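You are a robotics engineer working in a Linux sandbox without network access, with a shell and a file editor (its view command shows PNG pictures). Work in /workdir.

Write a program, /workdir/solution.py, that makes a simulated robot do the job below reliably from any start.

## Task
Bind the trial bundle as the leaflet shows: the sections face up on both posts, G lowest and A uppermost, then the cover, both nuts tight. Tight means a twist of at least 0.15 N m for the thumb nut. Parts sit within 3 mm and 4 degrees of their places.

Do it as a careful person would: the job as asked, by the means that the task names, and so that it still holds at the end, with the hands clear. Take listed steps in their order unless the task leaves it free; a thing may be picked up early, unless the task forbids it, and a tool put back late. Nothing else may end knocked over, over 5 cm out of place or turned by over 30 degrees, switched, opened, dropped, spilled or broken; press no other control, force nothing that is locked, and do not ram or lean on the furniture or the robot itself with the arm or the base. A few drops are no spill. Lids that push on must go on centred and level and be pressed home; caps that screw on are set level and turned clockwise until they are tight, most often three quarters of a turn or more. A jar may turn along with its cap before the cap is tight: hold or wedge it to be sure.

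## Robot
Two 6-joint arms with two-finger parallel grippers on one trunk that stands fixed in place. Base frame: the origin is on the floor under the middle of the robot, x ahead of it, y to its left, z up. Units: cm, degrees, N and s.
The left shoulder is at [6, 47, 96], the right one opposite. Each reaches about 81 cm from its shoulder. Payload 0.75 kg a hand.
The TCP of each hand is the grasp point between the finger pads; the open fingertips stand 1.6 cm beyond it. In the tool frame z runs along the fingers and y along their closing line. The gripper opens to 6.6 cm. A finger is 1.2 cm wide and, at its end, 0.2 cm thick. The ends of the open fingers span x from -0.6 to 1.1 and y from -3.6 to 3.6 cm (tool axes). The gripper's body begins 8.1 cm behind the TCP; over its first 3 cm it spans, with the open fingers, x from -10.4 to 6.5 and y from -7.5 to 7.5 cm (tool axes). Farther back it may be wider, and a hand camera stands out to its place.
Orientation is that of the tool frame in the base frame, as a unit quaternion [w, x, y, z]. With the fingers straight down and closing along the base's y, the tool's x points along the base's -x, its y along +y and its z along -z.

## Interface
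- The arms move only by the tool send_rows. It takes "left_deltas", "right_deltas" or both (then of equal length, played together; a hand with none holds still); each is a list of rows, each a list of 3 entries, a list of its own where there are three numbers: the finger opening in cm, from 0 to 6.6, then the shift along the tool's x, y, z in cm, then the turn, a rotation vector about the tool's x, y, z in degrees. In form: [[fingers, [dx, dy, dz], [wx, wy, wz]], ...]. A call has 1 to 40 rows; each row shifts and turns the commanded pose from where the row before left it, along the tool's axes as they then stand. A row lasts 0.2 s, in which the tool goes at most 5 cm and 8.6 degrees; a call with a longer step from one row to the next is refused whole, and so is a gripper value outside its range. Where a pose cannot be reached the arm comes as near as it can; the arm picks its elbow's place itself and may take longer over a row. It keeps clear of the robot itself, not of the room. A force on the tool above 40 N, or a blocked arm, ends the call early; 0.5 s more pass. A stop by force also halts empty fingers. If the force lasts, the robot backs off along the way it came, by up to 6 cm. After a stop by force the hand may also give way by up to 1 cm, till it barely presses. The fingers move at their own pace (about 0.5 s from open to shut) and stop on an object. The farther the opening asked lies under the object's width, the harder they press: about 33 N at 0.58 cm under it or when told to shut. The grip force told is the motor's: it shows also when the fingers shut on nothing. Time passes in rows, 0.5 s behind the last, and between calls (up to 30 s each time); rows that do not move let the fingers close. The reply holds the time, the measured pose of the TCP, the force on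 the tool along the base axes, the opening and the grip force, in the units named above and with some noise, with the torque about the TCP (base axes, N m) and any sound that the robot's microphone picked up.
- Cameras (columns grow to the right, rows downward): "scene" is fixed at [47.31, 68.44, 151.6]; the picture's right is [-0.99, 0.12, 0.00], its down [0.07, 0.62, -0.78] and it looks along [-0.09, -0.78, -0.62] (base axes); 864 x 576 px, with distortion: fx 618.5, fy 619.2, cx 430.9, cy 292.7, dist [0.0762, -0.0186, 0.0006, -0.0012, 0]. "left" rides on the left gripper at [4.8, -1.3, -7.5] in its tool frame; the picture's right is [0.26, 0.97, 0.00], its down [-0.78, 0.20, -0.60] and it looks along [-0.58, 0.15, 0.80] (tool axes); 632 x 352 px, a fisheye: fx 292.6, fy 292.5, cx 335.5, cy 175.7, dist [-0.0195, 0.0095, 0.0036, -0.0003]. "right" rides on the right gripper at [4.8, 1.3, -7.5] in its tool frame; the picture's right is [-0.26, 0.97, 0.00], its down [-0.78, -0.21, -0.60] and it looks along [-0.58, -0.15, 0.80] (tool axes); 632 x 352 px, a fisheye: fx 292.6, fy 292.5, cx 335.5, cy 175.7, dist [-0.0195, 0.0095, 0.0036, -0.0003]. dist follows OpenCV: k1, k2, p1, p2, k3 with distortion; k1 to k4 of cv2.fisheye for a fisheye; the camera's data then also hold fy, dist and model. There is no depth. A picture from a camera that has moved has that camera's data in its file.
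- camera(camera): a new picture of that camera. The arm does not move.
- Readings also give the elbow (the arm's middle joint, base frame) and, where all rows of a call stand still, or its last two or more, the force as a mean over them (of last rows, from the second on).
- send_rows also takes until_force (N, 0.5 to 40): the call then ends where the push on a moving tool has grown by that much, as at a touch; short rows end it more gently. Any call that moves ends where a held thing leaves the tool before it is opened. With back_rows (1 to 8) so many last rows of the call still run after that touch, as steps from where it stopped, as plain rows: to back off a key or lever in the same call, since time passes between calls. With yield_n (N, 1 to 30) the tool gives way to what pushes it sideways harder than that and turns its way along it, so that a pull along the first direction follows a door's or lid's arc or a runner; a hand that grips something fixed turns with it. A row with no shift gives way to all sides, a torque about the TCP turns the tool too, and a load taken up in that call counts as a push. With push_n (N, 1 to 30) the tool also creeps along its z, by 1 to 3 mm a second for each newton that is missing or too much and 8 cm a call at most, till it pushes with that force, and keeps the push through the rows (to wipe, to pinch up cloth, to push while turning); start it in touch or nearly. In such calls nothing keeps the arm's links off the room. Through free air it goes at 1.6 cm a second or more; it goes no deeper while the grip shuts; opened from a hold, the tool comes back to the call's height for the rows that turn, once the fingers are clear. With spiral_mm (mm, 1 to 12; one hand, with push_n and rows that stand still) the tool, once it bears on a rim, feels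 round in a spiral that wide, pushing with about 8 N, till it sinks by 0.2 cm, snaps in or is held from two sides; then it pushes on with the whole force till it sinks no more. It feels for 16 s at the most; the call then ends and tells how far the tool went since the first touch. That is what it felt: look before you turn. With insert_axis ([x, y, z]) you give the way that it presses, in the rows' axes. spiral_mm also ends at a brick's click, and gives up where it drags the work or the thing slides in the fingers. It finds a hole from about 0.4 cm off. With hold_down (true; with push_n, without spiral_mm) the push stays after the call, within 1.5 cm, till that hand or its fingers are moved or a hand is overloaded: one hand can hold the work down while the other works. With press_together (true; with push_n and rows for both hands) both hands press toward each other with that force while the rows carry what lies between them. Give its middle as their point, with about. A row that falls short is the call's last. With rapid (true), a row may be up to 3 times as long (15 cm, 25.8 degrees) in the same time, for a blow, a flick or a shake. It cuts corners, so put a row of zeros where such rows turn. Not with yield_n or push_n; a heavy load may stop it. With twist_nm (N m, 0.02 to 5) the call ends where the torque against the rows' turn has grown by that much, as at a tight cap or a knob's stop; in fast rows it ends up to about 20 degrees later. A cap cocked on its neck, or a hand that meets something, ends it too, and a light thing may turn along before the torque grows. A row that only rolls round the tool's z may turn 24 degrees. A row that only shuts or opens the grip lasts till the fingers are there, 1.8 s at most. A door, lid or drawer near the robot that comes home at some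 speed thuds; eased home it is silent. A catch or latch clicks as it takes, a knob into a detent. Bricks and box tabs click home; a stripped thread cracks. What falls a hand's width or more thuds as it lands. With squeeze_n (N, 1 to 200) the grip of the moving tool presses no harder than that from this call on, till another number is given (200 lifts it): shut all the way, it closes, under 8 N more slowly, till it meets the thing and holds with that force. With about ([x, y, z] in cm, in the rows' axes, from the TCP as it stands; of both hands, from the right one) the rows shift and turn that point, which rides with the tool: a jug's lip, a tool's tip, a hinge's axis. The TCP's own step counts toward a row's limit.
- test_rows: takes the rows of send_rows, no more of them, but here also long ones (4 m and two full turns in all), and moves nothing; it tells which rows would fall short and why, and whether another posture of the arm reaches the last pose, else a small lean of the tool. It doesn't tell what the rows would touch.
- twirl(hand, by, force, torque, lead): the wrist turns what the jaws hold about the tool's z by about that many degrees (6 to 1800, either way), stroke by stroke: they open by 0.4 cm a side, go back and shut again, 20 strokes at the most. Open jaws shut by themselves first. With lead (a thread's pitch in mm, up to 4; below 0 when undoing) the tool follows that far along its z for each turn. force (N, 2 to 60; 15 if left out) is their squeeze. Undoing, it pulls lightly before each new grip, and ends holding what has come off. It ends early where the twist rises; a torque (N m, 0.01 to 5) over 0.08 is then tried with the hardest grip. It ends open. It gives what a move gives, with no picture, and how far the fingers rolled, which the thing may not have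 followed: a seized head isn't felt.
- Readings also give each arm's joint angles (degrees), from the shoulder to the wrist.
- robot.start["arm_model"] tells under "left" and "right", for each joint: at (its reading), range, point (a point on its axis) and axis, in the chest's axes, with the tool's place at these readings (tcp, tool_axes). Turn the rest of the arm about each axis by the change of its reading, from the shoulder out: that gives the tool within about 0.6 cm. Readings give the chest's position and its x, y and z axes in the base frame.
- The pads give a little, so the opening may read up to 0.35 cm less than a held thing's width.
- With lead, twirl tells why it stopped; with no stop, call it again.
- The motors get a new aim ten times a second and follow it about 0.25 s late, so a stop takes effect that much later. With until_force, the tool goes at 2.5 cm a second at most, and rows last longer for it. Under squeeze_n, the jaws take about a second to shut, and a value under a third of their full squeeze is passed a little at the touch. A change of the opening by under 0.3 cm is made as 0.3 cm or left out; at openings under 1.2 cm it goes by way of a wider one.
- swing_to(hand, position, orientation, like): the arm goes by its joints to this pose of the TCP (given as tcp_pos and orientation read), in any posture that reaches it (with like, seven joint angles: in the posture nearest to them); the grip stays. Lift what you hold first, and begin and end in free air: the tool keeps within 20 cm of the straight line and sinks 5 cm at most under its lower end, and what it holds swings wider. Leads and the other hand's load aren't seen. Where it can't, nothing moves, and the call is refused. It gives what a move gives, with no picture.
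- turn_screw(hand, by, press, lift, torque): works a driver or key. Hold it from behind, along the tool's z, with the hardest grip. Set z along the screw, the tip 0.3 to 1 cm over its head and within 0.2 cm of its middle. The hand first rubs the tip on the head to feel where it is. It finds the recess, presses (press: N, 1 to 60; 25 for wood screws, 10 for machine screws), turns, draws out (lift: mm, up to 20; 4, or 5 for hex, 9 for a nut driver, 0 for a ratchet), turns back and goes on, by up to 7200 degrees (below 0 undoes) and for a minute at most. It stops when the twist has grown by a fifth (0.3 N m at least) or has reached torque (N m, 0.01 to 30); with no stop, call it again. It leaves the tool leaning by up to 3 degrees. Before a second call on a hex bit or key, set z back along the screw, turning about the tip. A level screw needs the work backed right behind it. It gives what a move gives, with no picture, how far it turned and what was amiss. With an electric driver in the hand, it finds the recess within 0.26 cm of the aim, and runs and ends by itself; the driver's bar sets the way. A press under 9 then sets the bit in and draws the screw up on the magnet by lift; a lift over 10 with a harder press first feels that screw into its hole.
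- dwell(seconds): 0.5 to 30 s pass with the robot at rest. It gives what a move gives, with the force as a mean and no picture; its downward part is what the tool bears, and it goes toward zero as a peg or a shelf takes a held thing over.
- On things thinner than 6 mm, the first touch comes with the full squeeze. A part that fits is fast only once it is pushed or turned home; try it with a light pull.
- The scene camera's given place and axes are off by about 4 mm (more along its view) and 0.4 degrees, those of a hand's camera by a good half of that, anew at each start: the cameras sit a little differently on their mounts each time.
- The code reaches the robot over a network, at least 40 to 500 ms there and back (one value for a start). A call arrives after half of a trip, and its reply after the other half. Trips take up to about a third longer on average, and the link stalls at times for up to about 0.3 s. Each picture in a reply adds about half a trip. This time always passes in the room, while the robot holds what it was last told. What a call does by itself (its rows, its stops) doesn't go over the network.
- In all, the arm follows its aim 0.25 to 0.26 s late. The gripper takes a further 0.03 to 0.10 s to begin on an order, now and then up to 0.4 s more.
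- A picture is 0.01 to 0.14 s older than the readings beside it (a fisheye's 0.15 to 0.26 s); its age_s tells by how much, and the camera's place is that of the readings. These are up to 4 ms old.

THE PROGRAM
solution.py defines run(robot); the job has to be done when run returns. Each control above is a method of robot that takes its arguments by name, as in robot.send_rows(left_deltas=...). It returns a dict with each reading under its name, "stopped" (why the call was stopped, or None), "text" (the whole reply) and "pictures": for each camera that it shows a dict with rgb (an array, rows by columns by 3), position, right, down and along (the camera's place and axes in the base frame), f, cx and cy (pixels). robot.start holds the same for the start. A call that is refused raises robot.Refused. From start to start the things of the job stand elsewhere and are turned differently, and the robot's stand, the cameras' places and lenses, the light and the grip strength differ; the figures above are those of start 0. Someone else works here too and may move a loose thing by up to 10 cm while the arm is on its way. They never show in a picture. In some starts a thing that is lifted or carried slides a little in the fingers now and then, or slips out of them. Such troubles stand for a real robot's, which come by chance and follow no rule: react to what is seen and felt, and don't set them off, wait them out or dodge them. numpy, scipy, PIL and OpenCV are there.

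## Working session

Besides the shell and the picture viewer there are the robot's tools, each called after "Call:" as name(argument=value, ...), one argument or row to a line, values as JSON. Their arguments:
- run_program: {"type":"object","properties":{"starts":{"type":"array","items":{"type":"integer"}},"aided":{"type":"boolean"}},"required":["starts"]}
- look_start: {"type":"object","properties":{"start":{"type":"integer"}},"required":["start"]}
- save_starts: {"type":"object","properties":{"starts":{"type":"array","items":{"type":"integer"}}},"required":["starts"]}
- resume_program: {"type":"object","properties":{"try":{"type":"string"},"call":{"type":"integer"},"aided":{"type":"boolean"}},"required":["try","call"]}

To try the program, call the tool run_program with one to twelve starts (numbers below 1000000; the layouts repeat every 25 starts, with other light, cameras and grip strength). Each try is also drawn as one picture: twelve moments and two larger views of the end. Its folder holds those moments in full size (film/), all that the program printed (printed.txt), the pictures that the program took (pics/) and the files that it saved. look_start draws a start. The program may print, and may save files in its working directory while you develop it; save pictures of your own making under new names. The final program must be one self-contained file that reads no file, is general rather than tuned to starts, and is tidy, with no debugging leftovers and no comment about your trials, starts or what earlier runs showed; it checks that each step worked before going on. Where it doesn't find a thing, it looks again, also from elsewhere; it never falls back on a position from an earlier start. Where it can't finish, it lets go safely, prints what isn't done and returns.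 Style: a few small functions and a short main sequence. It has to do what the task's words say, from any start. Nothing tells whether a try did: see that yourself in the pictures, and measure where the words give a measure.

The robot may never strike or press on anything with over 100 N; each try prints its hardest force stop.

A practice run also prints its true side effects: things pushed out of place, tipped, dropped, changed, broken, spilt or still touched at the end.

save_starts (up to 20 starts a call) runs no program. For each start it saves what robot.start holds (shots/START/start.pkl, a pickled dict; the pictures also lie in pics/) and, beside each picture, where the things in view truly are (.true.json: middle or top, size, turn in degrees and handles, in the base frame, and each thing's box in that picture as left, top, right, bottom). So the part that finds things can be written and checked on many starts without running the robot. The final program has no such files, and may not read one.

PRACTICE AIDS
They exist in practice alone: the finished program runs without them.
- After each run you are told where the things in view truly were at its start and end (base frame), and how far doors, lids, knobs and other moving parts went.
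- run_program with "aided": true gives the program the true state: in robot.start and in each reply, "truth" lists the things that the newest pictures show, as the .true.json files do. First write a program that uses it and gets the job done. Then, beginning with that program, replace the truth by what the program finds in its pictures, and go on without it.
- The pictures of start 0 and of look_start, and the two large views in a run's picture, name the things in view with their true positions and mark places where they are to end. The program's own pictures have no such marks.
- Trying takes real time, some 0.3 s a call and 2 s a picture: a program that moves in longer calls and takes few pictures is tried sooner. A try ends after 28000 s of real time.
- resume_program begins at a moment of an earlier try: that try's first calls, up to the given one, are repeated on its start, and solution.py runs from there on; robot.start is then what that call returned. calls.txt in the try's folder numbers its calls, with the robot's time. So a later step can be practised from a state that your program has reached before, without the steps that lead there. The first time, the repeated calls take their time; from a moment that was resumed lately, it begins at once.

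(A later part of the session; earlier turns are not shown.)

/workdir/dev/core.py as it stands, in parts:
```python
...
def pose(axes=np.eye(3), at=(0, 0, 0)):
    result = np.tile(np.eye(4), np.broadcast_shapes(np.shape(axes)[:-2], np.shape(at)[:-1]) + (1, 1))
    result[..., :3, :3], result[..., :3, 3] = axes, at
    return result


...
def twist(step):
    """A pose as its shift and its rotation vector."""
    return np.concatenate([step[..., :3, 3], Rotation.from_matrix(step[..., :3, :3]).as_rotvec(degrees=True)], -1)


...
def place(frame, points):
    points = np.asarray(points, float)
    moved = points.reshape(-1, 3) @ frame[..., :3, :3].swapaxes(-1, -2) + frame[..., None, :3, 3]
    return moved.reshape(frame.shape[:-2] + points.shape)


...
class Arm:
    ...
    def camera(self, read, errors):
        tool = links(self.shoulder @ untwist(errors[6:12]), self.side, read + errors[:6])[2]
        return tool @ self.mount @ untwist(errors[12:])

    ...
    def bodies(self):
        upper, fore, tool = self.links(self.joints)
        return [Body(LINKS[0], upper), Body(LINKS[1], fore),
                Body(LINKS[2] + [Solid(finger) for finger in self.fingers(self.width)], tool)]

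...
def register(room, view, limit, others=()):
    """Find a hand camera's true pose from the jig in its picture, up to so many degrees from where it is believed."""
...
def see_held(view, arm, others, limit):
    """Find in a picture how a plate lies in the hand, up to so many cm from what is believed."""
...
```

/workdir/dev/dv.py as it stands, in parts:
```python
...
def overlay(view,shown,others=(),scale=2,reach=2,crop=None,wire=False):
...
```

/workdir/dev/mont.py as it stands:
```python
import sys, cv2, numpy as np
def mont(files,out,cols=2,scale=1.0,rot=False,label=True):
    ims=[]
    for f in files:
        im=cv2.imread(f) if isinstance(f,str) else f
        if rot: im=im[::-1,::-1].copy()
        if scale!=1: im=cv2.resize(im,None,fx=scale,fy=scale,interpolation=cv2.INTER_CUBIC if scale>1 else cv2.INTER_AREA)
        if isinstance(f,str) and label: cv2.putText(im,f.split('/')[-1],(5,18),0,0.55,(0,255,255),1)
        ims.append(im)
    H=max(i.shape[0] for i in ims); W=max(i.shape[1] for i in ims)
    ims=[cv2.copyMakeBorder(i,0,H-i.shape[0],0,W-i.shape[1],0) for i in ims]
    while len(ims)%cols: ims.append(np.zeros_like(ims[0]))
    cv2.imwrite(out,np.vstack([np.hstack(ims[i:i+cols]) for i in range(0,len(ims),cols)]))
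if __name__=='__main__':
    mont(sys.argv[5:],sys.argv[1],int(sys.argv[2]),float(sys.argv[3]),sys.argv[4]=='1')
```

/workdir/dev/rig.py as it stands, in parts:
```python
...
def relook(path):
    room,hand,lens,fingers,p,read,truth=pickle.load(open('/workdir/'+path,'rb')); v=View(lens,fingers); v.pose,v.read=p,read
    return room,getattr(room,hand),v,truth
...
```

Call:
run_program(
  starts=[2,4],
  aided=true,
)

```text
start 2: the program ran to its end; ended at 198 s after 137 calls; force stops 0; side effects: tb costs is still touched; picture: runs/013_start2/film.png
truly, at the start (base frame, cm): costs section middle [45.7, 8.5, 83.5], turned -164.0 degrees; exhibits section middle [41.9, -36.2, 83.5], turned -11.0 degrees; letters section middle [42.6, 19.1, 83.5], turned -164.0 degrees; reports section middle [39.7, -47.0, 83.5], turned -11.0 degrees; statements section middle [47.2, 3.2, 83.5], turned -164.0 degrees; orders section middle [40.8, -41.6, 83.5], turned -11.0 degrees; pleadings section middle [44.2, 13.8, 83.5], turned -164.0 degrees; front cover middle [38.6, -52.4, 83.1], turned -11.0 degrees; thumb nut middle [40.4, -6.1, 74.6], turned -70.0 degrees; thumb nut middle [40.5, -21.3, 74.6], turned -74.0 degrees; back board middle [53.5, -20.0, 82.7], turned -90.0 degrees; paper sorter middle [44.9, 11.2, 76.5], turned -74.0 degrees; paper sorter middle [40.3, -44.3, 76.5], turned -101.0 degrees
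truly, at the end (base frame, cm): costs section middle [53.2, -20.7, 86.2], turned -91.0 degrees; exhibits section middle [41.9, -36.2, 83.5], turned -11.0 degrees; letters section middle [42.6, 19.0, 83.5], turned -164.0 degrees; reports section middle [39.7, -47.0, 83.5], turned -11.0 degrees; statements section middle [47.3, 3.2, 83.5], turned -164.0 degrees; orders section middle [40.8, -41.6, 83.5], turned -11.0 degrees; pleadings section middle [44.2, 13.8, 83.5], turned -164.0 degrees; front cover middle [38.6, -52.4, 83.1], turned -11.0 degrees; thumb nut middle [40.4, -6.1, 74.6], turned -70.0 degrees; thumb nut middle [40.5, -21.3, 74.6], turned -74.0 degrees; back board middle [53.4, -20.0, 82.7], turned -90.0 degrees; paper sorter middle [44.9, 11.1, 76.5], turned -74.0 degrees; paper sorter middle [40.3, -44.3, 76.5], turned -101.0 degrees; leaflet middle [77.0, -27.4, 87.3], turned -100.0 degrees
0.02  0.01  0.06  0.21  0.17 -0.03  0.12  0.07  0.01]
[ 1.12  0.47 -0.36 -3.56  1.04 -1.08  0.    1.1  -0.06 -0.01 -0.01  0.03  0.05 -0.18  0.27  0.07  0.02 -0.  ]
== survey at call 36 cpu 12
hover section G left [array([60., 73.]), array([89., 91.]), array([46., 65.]), array([ 0., 78.])] [-0.02  0.    0.05 -0.17  0.31  0.  ]
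held section G [245. 271.] [ 0.12  0.06  0.37 -0.13 -0.73 -0.55]
held section G [207. 254.] [-0.09 -0.02  0.12 -0.32  0.42 -0.06]
holes [-2.09  0.13  3.06 -2.13  0.13  2.99]
held section G [204. 259.] [-0.24  0.2   0.35  0.47 -0.29  0.45]
holes [-0.23 -0.08  0.62 -0.23 -0.08  0.65]
held section G [198. 260.] [-0.14  0.45  0.74  0.04 -2.75 -0.17]
holes [0.06 0.48 0.37 0.1  0.48 0.45]
held section G [195. 256.] [ 0.   -0.17 -0.13  0.68 -0.33  0.62]
holes [ 0.11 -0.02  0.38  0.   -0.02  0.5 ]
held section G [201. 260.] [-0.08  0.24  0.75 -0.05 -2.93 -0.29]
holes [0.11 0.28 0.37 0.19 0.28 0.43]
held section G [194. 256.] [ 0.05 -0.23 -0.09  0.33 -0.58  0.35]
holes [ 0.01 -0.18  0.41 -0.03 -0.18  0.53]
held section G [201. 259.] [-0.08  0.33  0.58 -0.33 -1.96 -0.43]
holes [0.21 0.34 0.38 0.29 0.34 0.43]
held section G [190. 252.] [ 0.02 -0.31 -0.19  0.69 -0.38  0.55]
holes [-0.02 -0.35  0.4  -0.06 -0.35  0.51]
held section G [190. 252.] [ 0.03  0.02 -0.07  0.17  0.43  0.16]
holes [ 0.03 -0.04  0.45  0.04 -0.04  0.5 ]
held section G [191. 252.] [ 0.02 -0.08  0.37 -0.22 -1.71 -0.28]
holes [0.16 0.03 0.3  0.22 0.03 0.38]
held section G [198. 251.] [-0.07  0.08 -0.17  0.35  0.89  0.11]
holes [-0.09 -0.    0.43 -0.08 -0.    0.52]
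held section G [197. 254.] [-0.03  0.14  0.7  -0.18 -2.46 -0.32]
holes [0.17 0.39 0.33 0.21 0.39 0.43]
held section G [187. 250.] [ 0.02 -0.16 -0.07  0.71 -0.57  0.23]
holes [ 0.04 -0.02  0.39 -0.01 -0.02  0.5 ]
held section G [195. 254.] [-0.03  0.31  1.01 -0.45 -3.95 -0.68]
holes [0.05 0.34 0.41 0.16 0.33 0.42]
held section G [197. 249.] [-0.02 -0.2   0.01  0.86 -0.74  0.67]
holes [-0.08 -0.17  0.45 -0.19 -0.17  0.55]
held section G [193. 253.] [-0.06  0.26  1.17 -0.71 -4.39 -0.49]
holes [0.   0.28 0.5  0.08 0.28 0.46]
Traceback (most recent call last):
  File "solution.py", line 8, in run
    lay(room,plate); save(room,plate.name[-1])
    ~~~^^^^^^^^^^^^
  File "/workdir/dev/core.py", line 1074, in lay
    thread(room, plate)
    ~~~~~~^^^^^^^^^^^^^
  File "/workdir/dev/core.py", line 1057, in thread
    raise Unfinished(f"{plate.name} doesn't go onto the posts")
core.Unfinished: section G doesn't go onto the posts

start 4: the program ran to its end; ended at 126 s after 56 calls; force stops 0; side effects: tb costs is still touched; picture: runs/013_start4/film.png
truly, at the start (base frame, cm): costs section middle [44.4, 4.7, 83.5], turned -145.0 degrees; exhibits section middle [52.2, -45.3, 83.5], turned -35.0 degrees; letters section middle [38.1, 13.7, 83.5], turned -145.0 degrees; reports section middle [45.9, -54.3, 83.5], turned -35.0 degrees; statements section middle [47.6, 0.2, 83.5], turned -145.0 degrees; orders section middle [49.1, -49.8, 83.5], turned -35.0 degrees; pleadings section middle [41.3, 9.2, 83.5], turned -145.0 degrees; front cover middle [42.7, -58.8, 83.1], turned -35.0 degrees; thumb nut middle [31.6, -11.5, 74.6], turned -71.0 degrees; thumb nut middle [29.5, -24.7, 74.6], turned 165.0 degrees; paper sorter middle [42.8, 7.0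, 76.5], turned -55.0 degrees; paper sorter middle [47.5, -52.0, 76.5], turned -125.0 degrees; back board middle [43.5, -20.0, 82.7], turned -90.0 degrees
truly, at the end (base frame, cm): costs section middle [41.4, -20.3, 90.3], turned -90.0 degrees; exhibits section middle [52.2, -45.3, 83.5], turned -35.0 degrees; letters section middle [38.2, 13.7, 83.5], turned -145.0 degrees; reports section middle [45.9, -54.3, 83.5], turned -35.0 degrees; statements section middle [47.6, 0.2, 83.5], turned -145.0 degrees; orders section middle [49.1, -49.8, 83.5], turned -35.0 degrees; pleadings section middle [41.3, 9.2, 83.5], turned -145.0 degrees; front cover middle [42.7, -58.8, 83.1], turned -35.0 degrees; thumb nut middle [31.6, -11.5, 74.6], turned -71.0 degrees; thumb nut middle [29.5, -24.7, 74.6], turned 165.0 degrees; back board middle [43.5, -20.0, 82.7], turned -90.0 degrees; paper sorter middle [42.9, 7.0, 76.5], turned -55.0 degrees; leaflet middle [73.8, -21.6, 87.3], turned -87.0 degrees; paper sorter middle [47.5, -52.0, 76.5], turned -125.0 degrees
[ 48.78 -19.14  80.2 ]
[-0.2  -0.4   0.02  2.48 -1.45 -3.02 -0.89  1.33 -0.01 -0.01  0.    0.01  0.18  0.16 -0.02 -0.1   0.   -0.  ]
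[ 1.04  0.14  0.28 -1.94 -0.15  1.66 -0.55  0.78  0.1  -0.02  0.01  0.03 -0.11  0.12 -0.3   0.01  0.19  0.18]
== survey at call 39 cpu 13
hover section G right [array([37., 52.]), array([55., 71.]), array([12., 66.]), array([ 2., 32.])] [-0.07  0.95  0.28 -3.14 -0.09  0.11]
held section G [ 49. 134.] [ 1.44  1.98  0.1  -1.54  2.57 -5.49]
Traceback (most recent call last):
  File "solution.py", line 8, in run
    lay(room,plate); save(room,plate.name[-1])
    ~~~^^^^^^^^^^^^
  File "/workdir/dev/core.py", line 1074, in lay
    thread(room, plate)
    ~~~~~~^^^^^^^^^^^^^
  File "/workdir/dev/core.py", line 1047, in thread
    holes(3)
    ~~~~~^^^
  File "/workdir/dev/core.py", line 1038, in holes
    raise Unfinished(f"{plate.name} is not in the right hand")
core.Unfinished: section G is not in the right hand
```

```bash
cd /workdir && ls runs/013_start2/fit* runs/013_start4/fit* | xargs -n1 basename | tr '\n' ' '; f=($(ls runs/013_start2/fit*see_held.jpg)); r=($(ls runs/013_start2/fit*register.jpg)); g=($(ls runs/013_start4/fit*.jpg)); python3 dev/mont.py view/a.jpg 2 0.8 0 ${r[-1]} ${f[2]} ${f[3]} ${g[-3]} ${g[-2]} ${g[-1]}
```

```text
fit007_find_jig.jpg fit010_register.jpg fit013_register.jpg fit016_register.jpg fit020_register.jpg fit023_register.jpg fit026_register.jpg fit029_fit_sorter.jpg fit032_fit_sorter.jpg fit036_fit_sorter.jpg fit039_fit_sorter.jpg fit050_see_held.jpg fit065_register.jpg fit068_see_held.jpg fit075_see_held.jpg fit078_see_held.jpg fit085_see_held.jpg fit088_see_held.jpg fit091_see_held.jpg fit094_see_held.jpg fit101_see_held.jpg fit106_see_held.jpg fit109_see_held.jpg fit116_see_held.jpg fit119_see_held.jpg fit126_see_held.jpg fit129_see_held.jpg fit134_see_held.jpg fit137_see_held.jpg fit007_find_jig.jpg fit010_register.jpg fit013_register.jpg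 fit016_register.jpg fit020_register.jpg fit023_register.jpg fit026_register.jpg fit029_fit_sorter.jpg fit032_fit_sorter.jpg fit036_fit_sorter.jpg fit039_fit_sorter.jpg fit043_fit_sorter.jpg fit053_register.jpg fit056_see_held.jpg 
```

View /workdir/view/a.jpg

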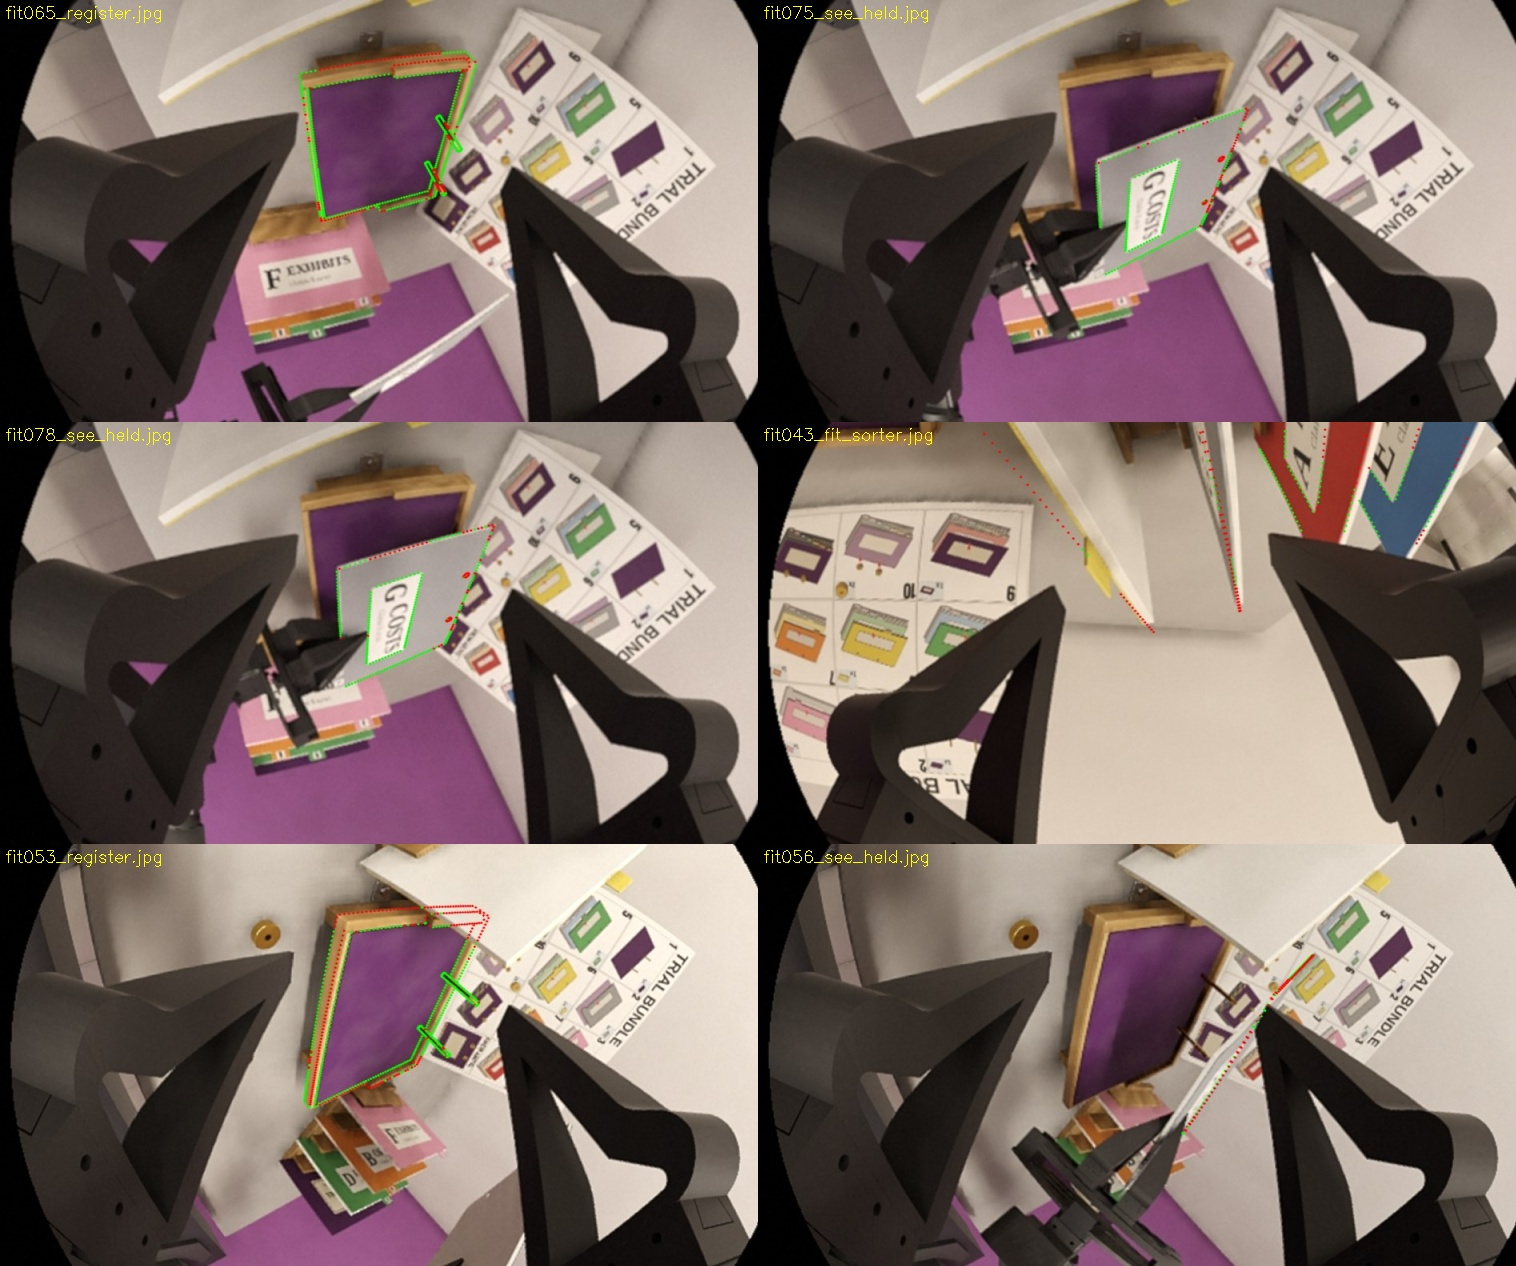

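```bash
cd /workdir && cat > dev/t5.py <<'EOF'
from rig import *
room,arm,v,truth=relook('runs/013_start2/look065.pkl')
w=[*room.right.bodies(),room.right.held]
print(register(room,v,3,w), (inv(room.jig.pose)@v.pose)[:3,3], np.sqrt(np.diag(v.scatter)))
ims=[overlay(v,[room.jig,room.stack[-1],room.posts],w,5,crop=(place(room.jig.pose,[-6,0,1]),420))]
room2,arm2,v2,truth=relook('runs/013_start2/look137.pkl')
v2.pose=v.pose@inv(arm2.camera(v.read,arm2.errors))@v2.pose
print(twist(inv(v.pose)@v2.pose))
p=room2.right.held; see_held(v2,room2.right,room2.right.bodies(),1); print(twist(inv(room.jig.pose)@p.pose),np.sqrt(np.diag(p.scatter)))
print([t for t in truth if t['name'][:4] in('cost','back')])
ims.append(overlay(v2,[p,room.jig,room.stack[-1],room.posts],room2.right.bodies(),5,crop=(place(room.jig.pose,[-6,0,4]),420)))
mont(ims,'view/a.jpg',2)
EOF
python3 dev/t5.py
```

```text
True [-17.09  29.78  24.6 ] [0.25 0.17 0.09 0.23 0.31 0.33]
[-0.01  0.01  0.01 -0.02 -0.01  0.03]
held section G [193. 253.] [-0.06  0.26  1.17 -0.71 -4.39 -0.49]
[ 0.08  0.29  6.13 -0.23  5.78 -0.61] [0.1  0.24 0.1  0.37 0.63 0.36]
[{'name': 'costs section', 'centre': [53.2, -20.7, 86.2], 'size': [21.0, 16.2, 0.4], 'yaw': -91.0, 'tilt': 4, 'foot_top_z': [85.2, 87.2]}, {'name': 'back board', 'centre': [53.4, -20.0, 82.7], 'size': [21.6, 15.4, 5.4], 'yaw': -90.0, 'tilt': 0, 'foot_top_z': [80.0, 85.4]}]
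```

View /workdir/view/a.jpg

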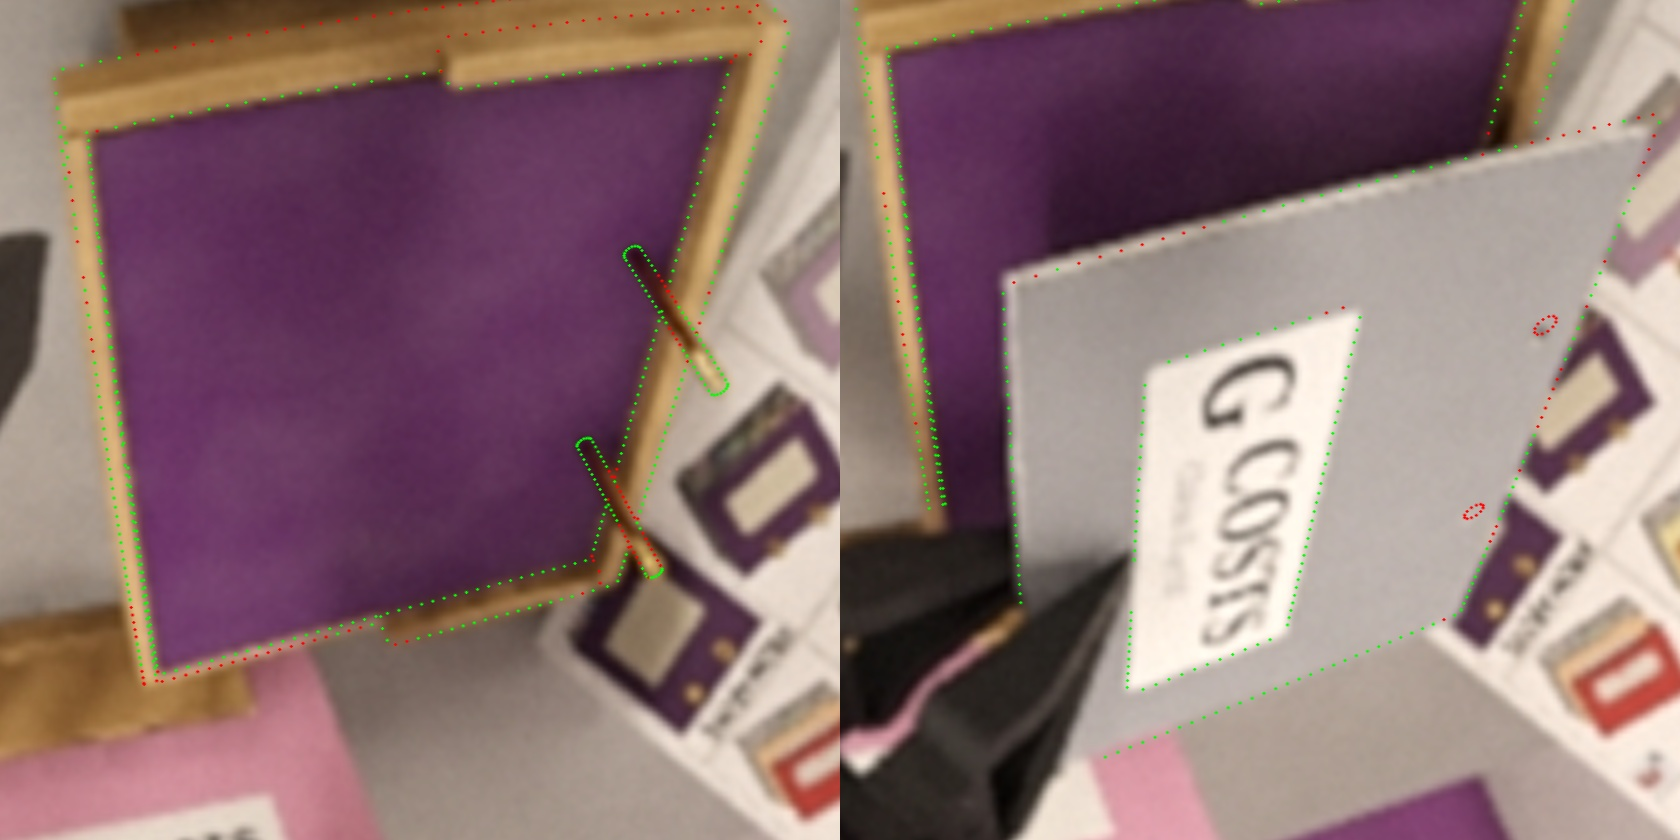

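```bash
cd /workdir && grep -A12 -E '^#(73|76|86|135) ' runs/013_start2/replies.txt | cut -c1-700 | head -60; python3 dev/mont.py view/a.jpg 2 1.2 0 runs/013_start2/fit075_see_held.jpg runs/013_start2/fit137_see_held.jpg; ls runs/013_start2/film
```

```text
#73 send<follow<glide send_rows {'right_deltas': 1}
clock: 149.1
left_tcp_pos: [44.75, 1.05, 100.42]
left_orientation: [0.283, 0.776, 0.555, 0.093]
left_wrist_force: [-3.2, 5.4, -0.9]
left_torque: [0.1, 0.15, 0.03]
left_gripper_width: 6.59
left_grasp_force: 0.0
left_joint angles: [53.0, 27.9, 0.0, 67.5, -12.1, 51.7, -51.2]
left_elbow: [17.6, 31.6, 119.7]
right_tcp_pos: [47.52, -22.21, 87.51]
right_orientation: [0.434, -0.519, 0.581, -0.452]
right_wrist_force: [3.5, 2.1, -6.9]
--
#76 send<follow<glide send_rows {'right_deltas': 2}
clock: 151.3
left_tcp_pos: [44.75, 1.05, 100.42]
left_orientation: [0.283, 0.776, 0.555, 0.093]
left_wrist_force: [-5.1, 5.7, -0.1]
left_torque: [0.11, 0.09, 0.04]
left_gripper_width: 6.59
left_grasp_force: 0.1
left_joint angles: [53.0, 27.9, 0.0, 67.5, -12.1, 51.7, -51.2]
left_elbow: [17.6, 31.6, 119.7]
right_tcp_pos: [47.82, -22.13, 86.38]
right_orientation: [0.439, -0.514, 0.579, -0.456]
right_wrist_force: [-4.9, -4.4, 5.6]
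--
#86 send<follow<glide send_rows {'right_deltas': 2}
clock: 159.2
left_tcp_pos: [44.75, 1.05, 100.42]
left_orientation: [0.283, 0.776, 0.555, 0.093]
left_wrist_force: [-3.8, 5.5, -0.4]
left_torque: [0.09, 0.19, 0.08]
left_gripper_width: 6.59
left_grasp_force: 0.0
left_joint angles: [53.0, 27.9, 0.0, 67.5, -12.1, 51.7, -51.2]
left_elbow: [17.6, 31.6, 119.7]
right_tcp_pos: [47.85, -22.2, 86.41]
right_orientation: [0.418, -0.527, 0.591, -0.444]
right_wrist_force: [-4.2, -5.4, 5.9]
--
#135 send<follow<glide send_rows {'right_deltas': 2}
clock: 196.2
left_tcp_pos: [44.75, 1.04, 100.42]
left_orientation: [0.283, 0.776, 0.555, 0.093]
left_wrist_force: [-3.8, 4.5, -0.7]
left_torque: [0.11, 0.15, 0.08]
left_gripper_width: 6.59
left_grasp_force: 0.0
left_joint angles: [53.0, 27.9, 0.0, 67.5, -12.1, 51.7, -51.2]
left_elbow: [17.6, 31.6, 119.7]
right_tcp_pos: [47.39, -21.99, 86.23]
right_orientation: [0.345, -0.586, 0.633, -0.371]
right_wrist_force: [-5.2, -6.1, 8.6]
00_0s.png
01_15s.png
02_28s.png
03_43s.png
04_54s.png
05_75s.png
06_91s.png
07_110s.png
08_127s.png
09_151s.png
10_169s.png
11_198s.png
```

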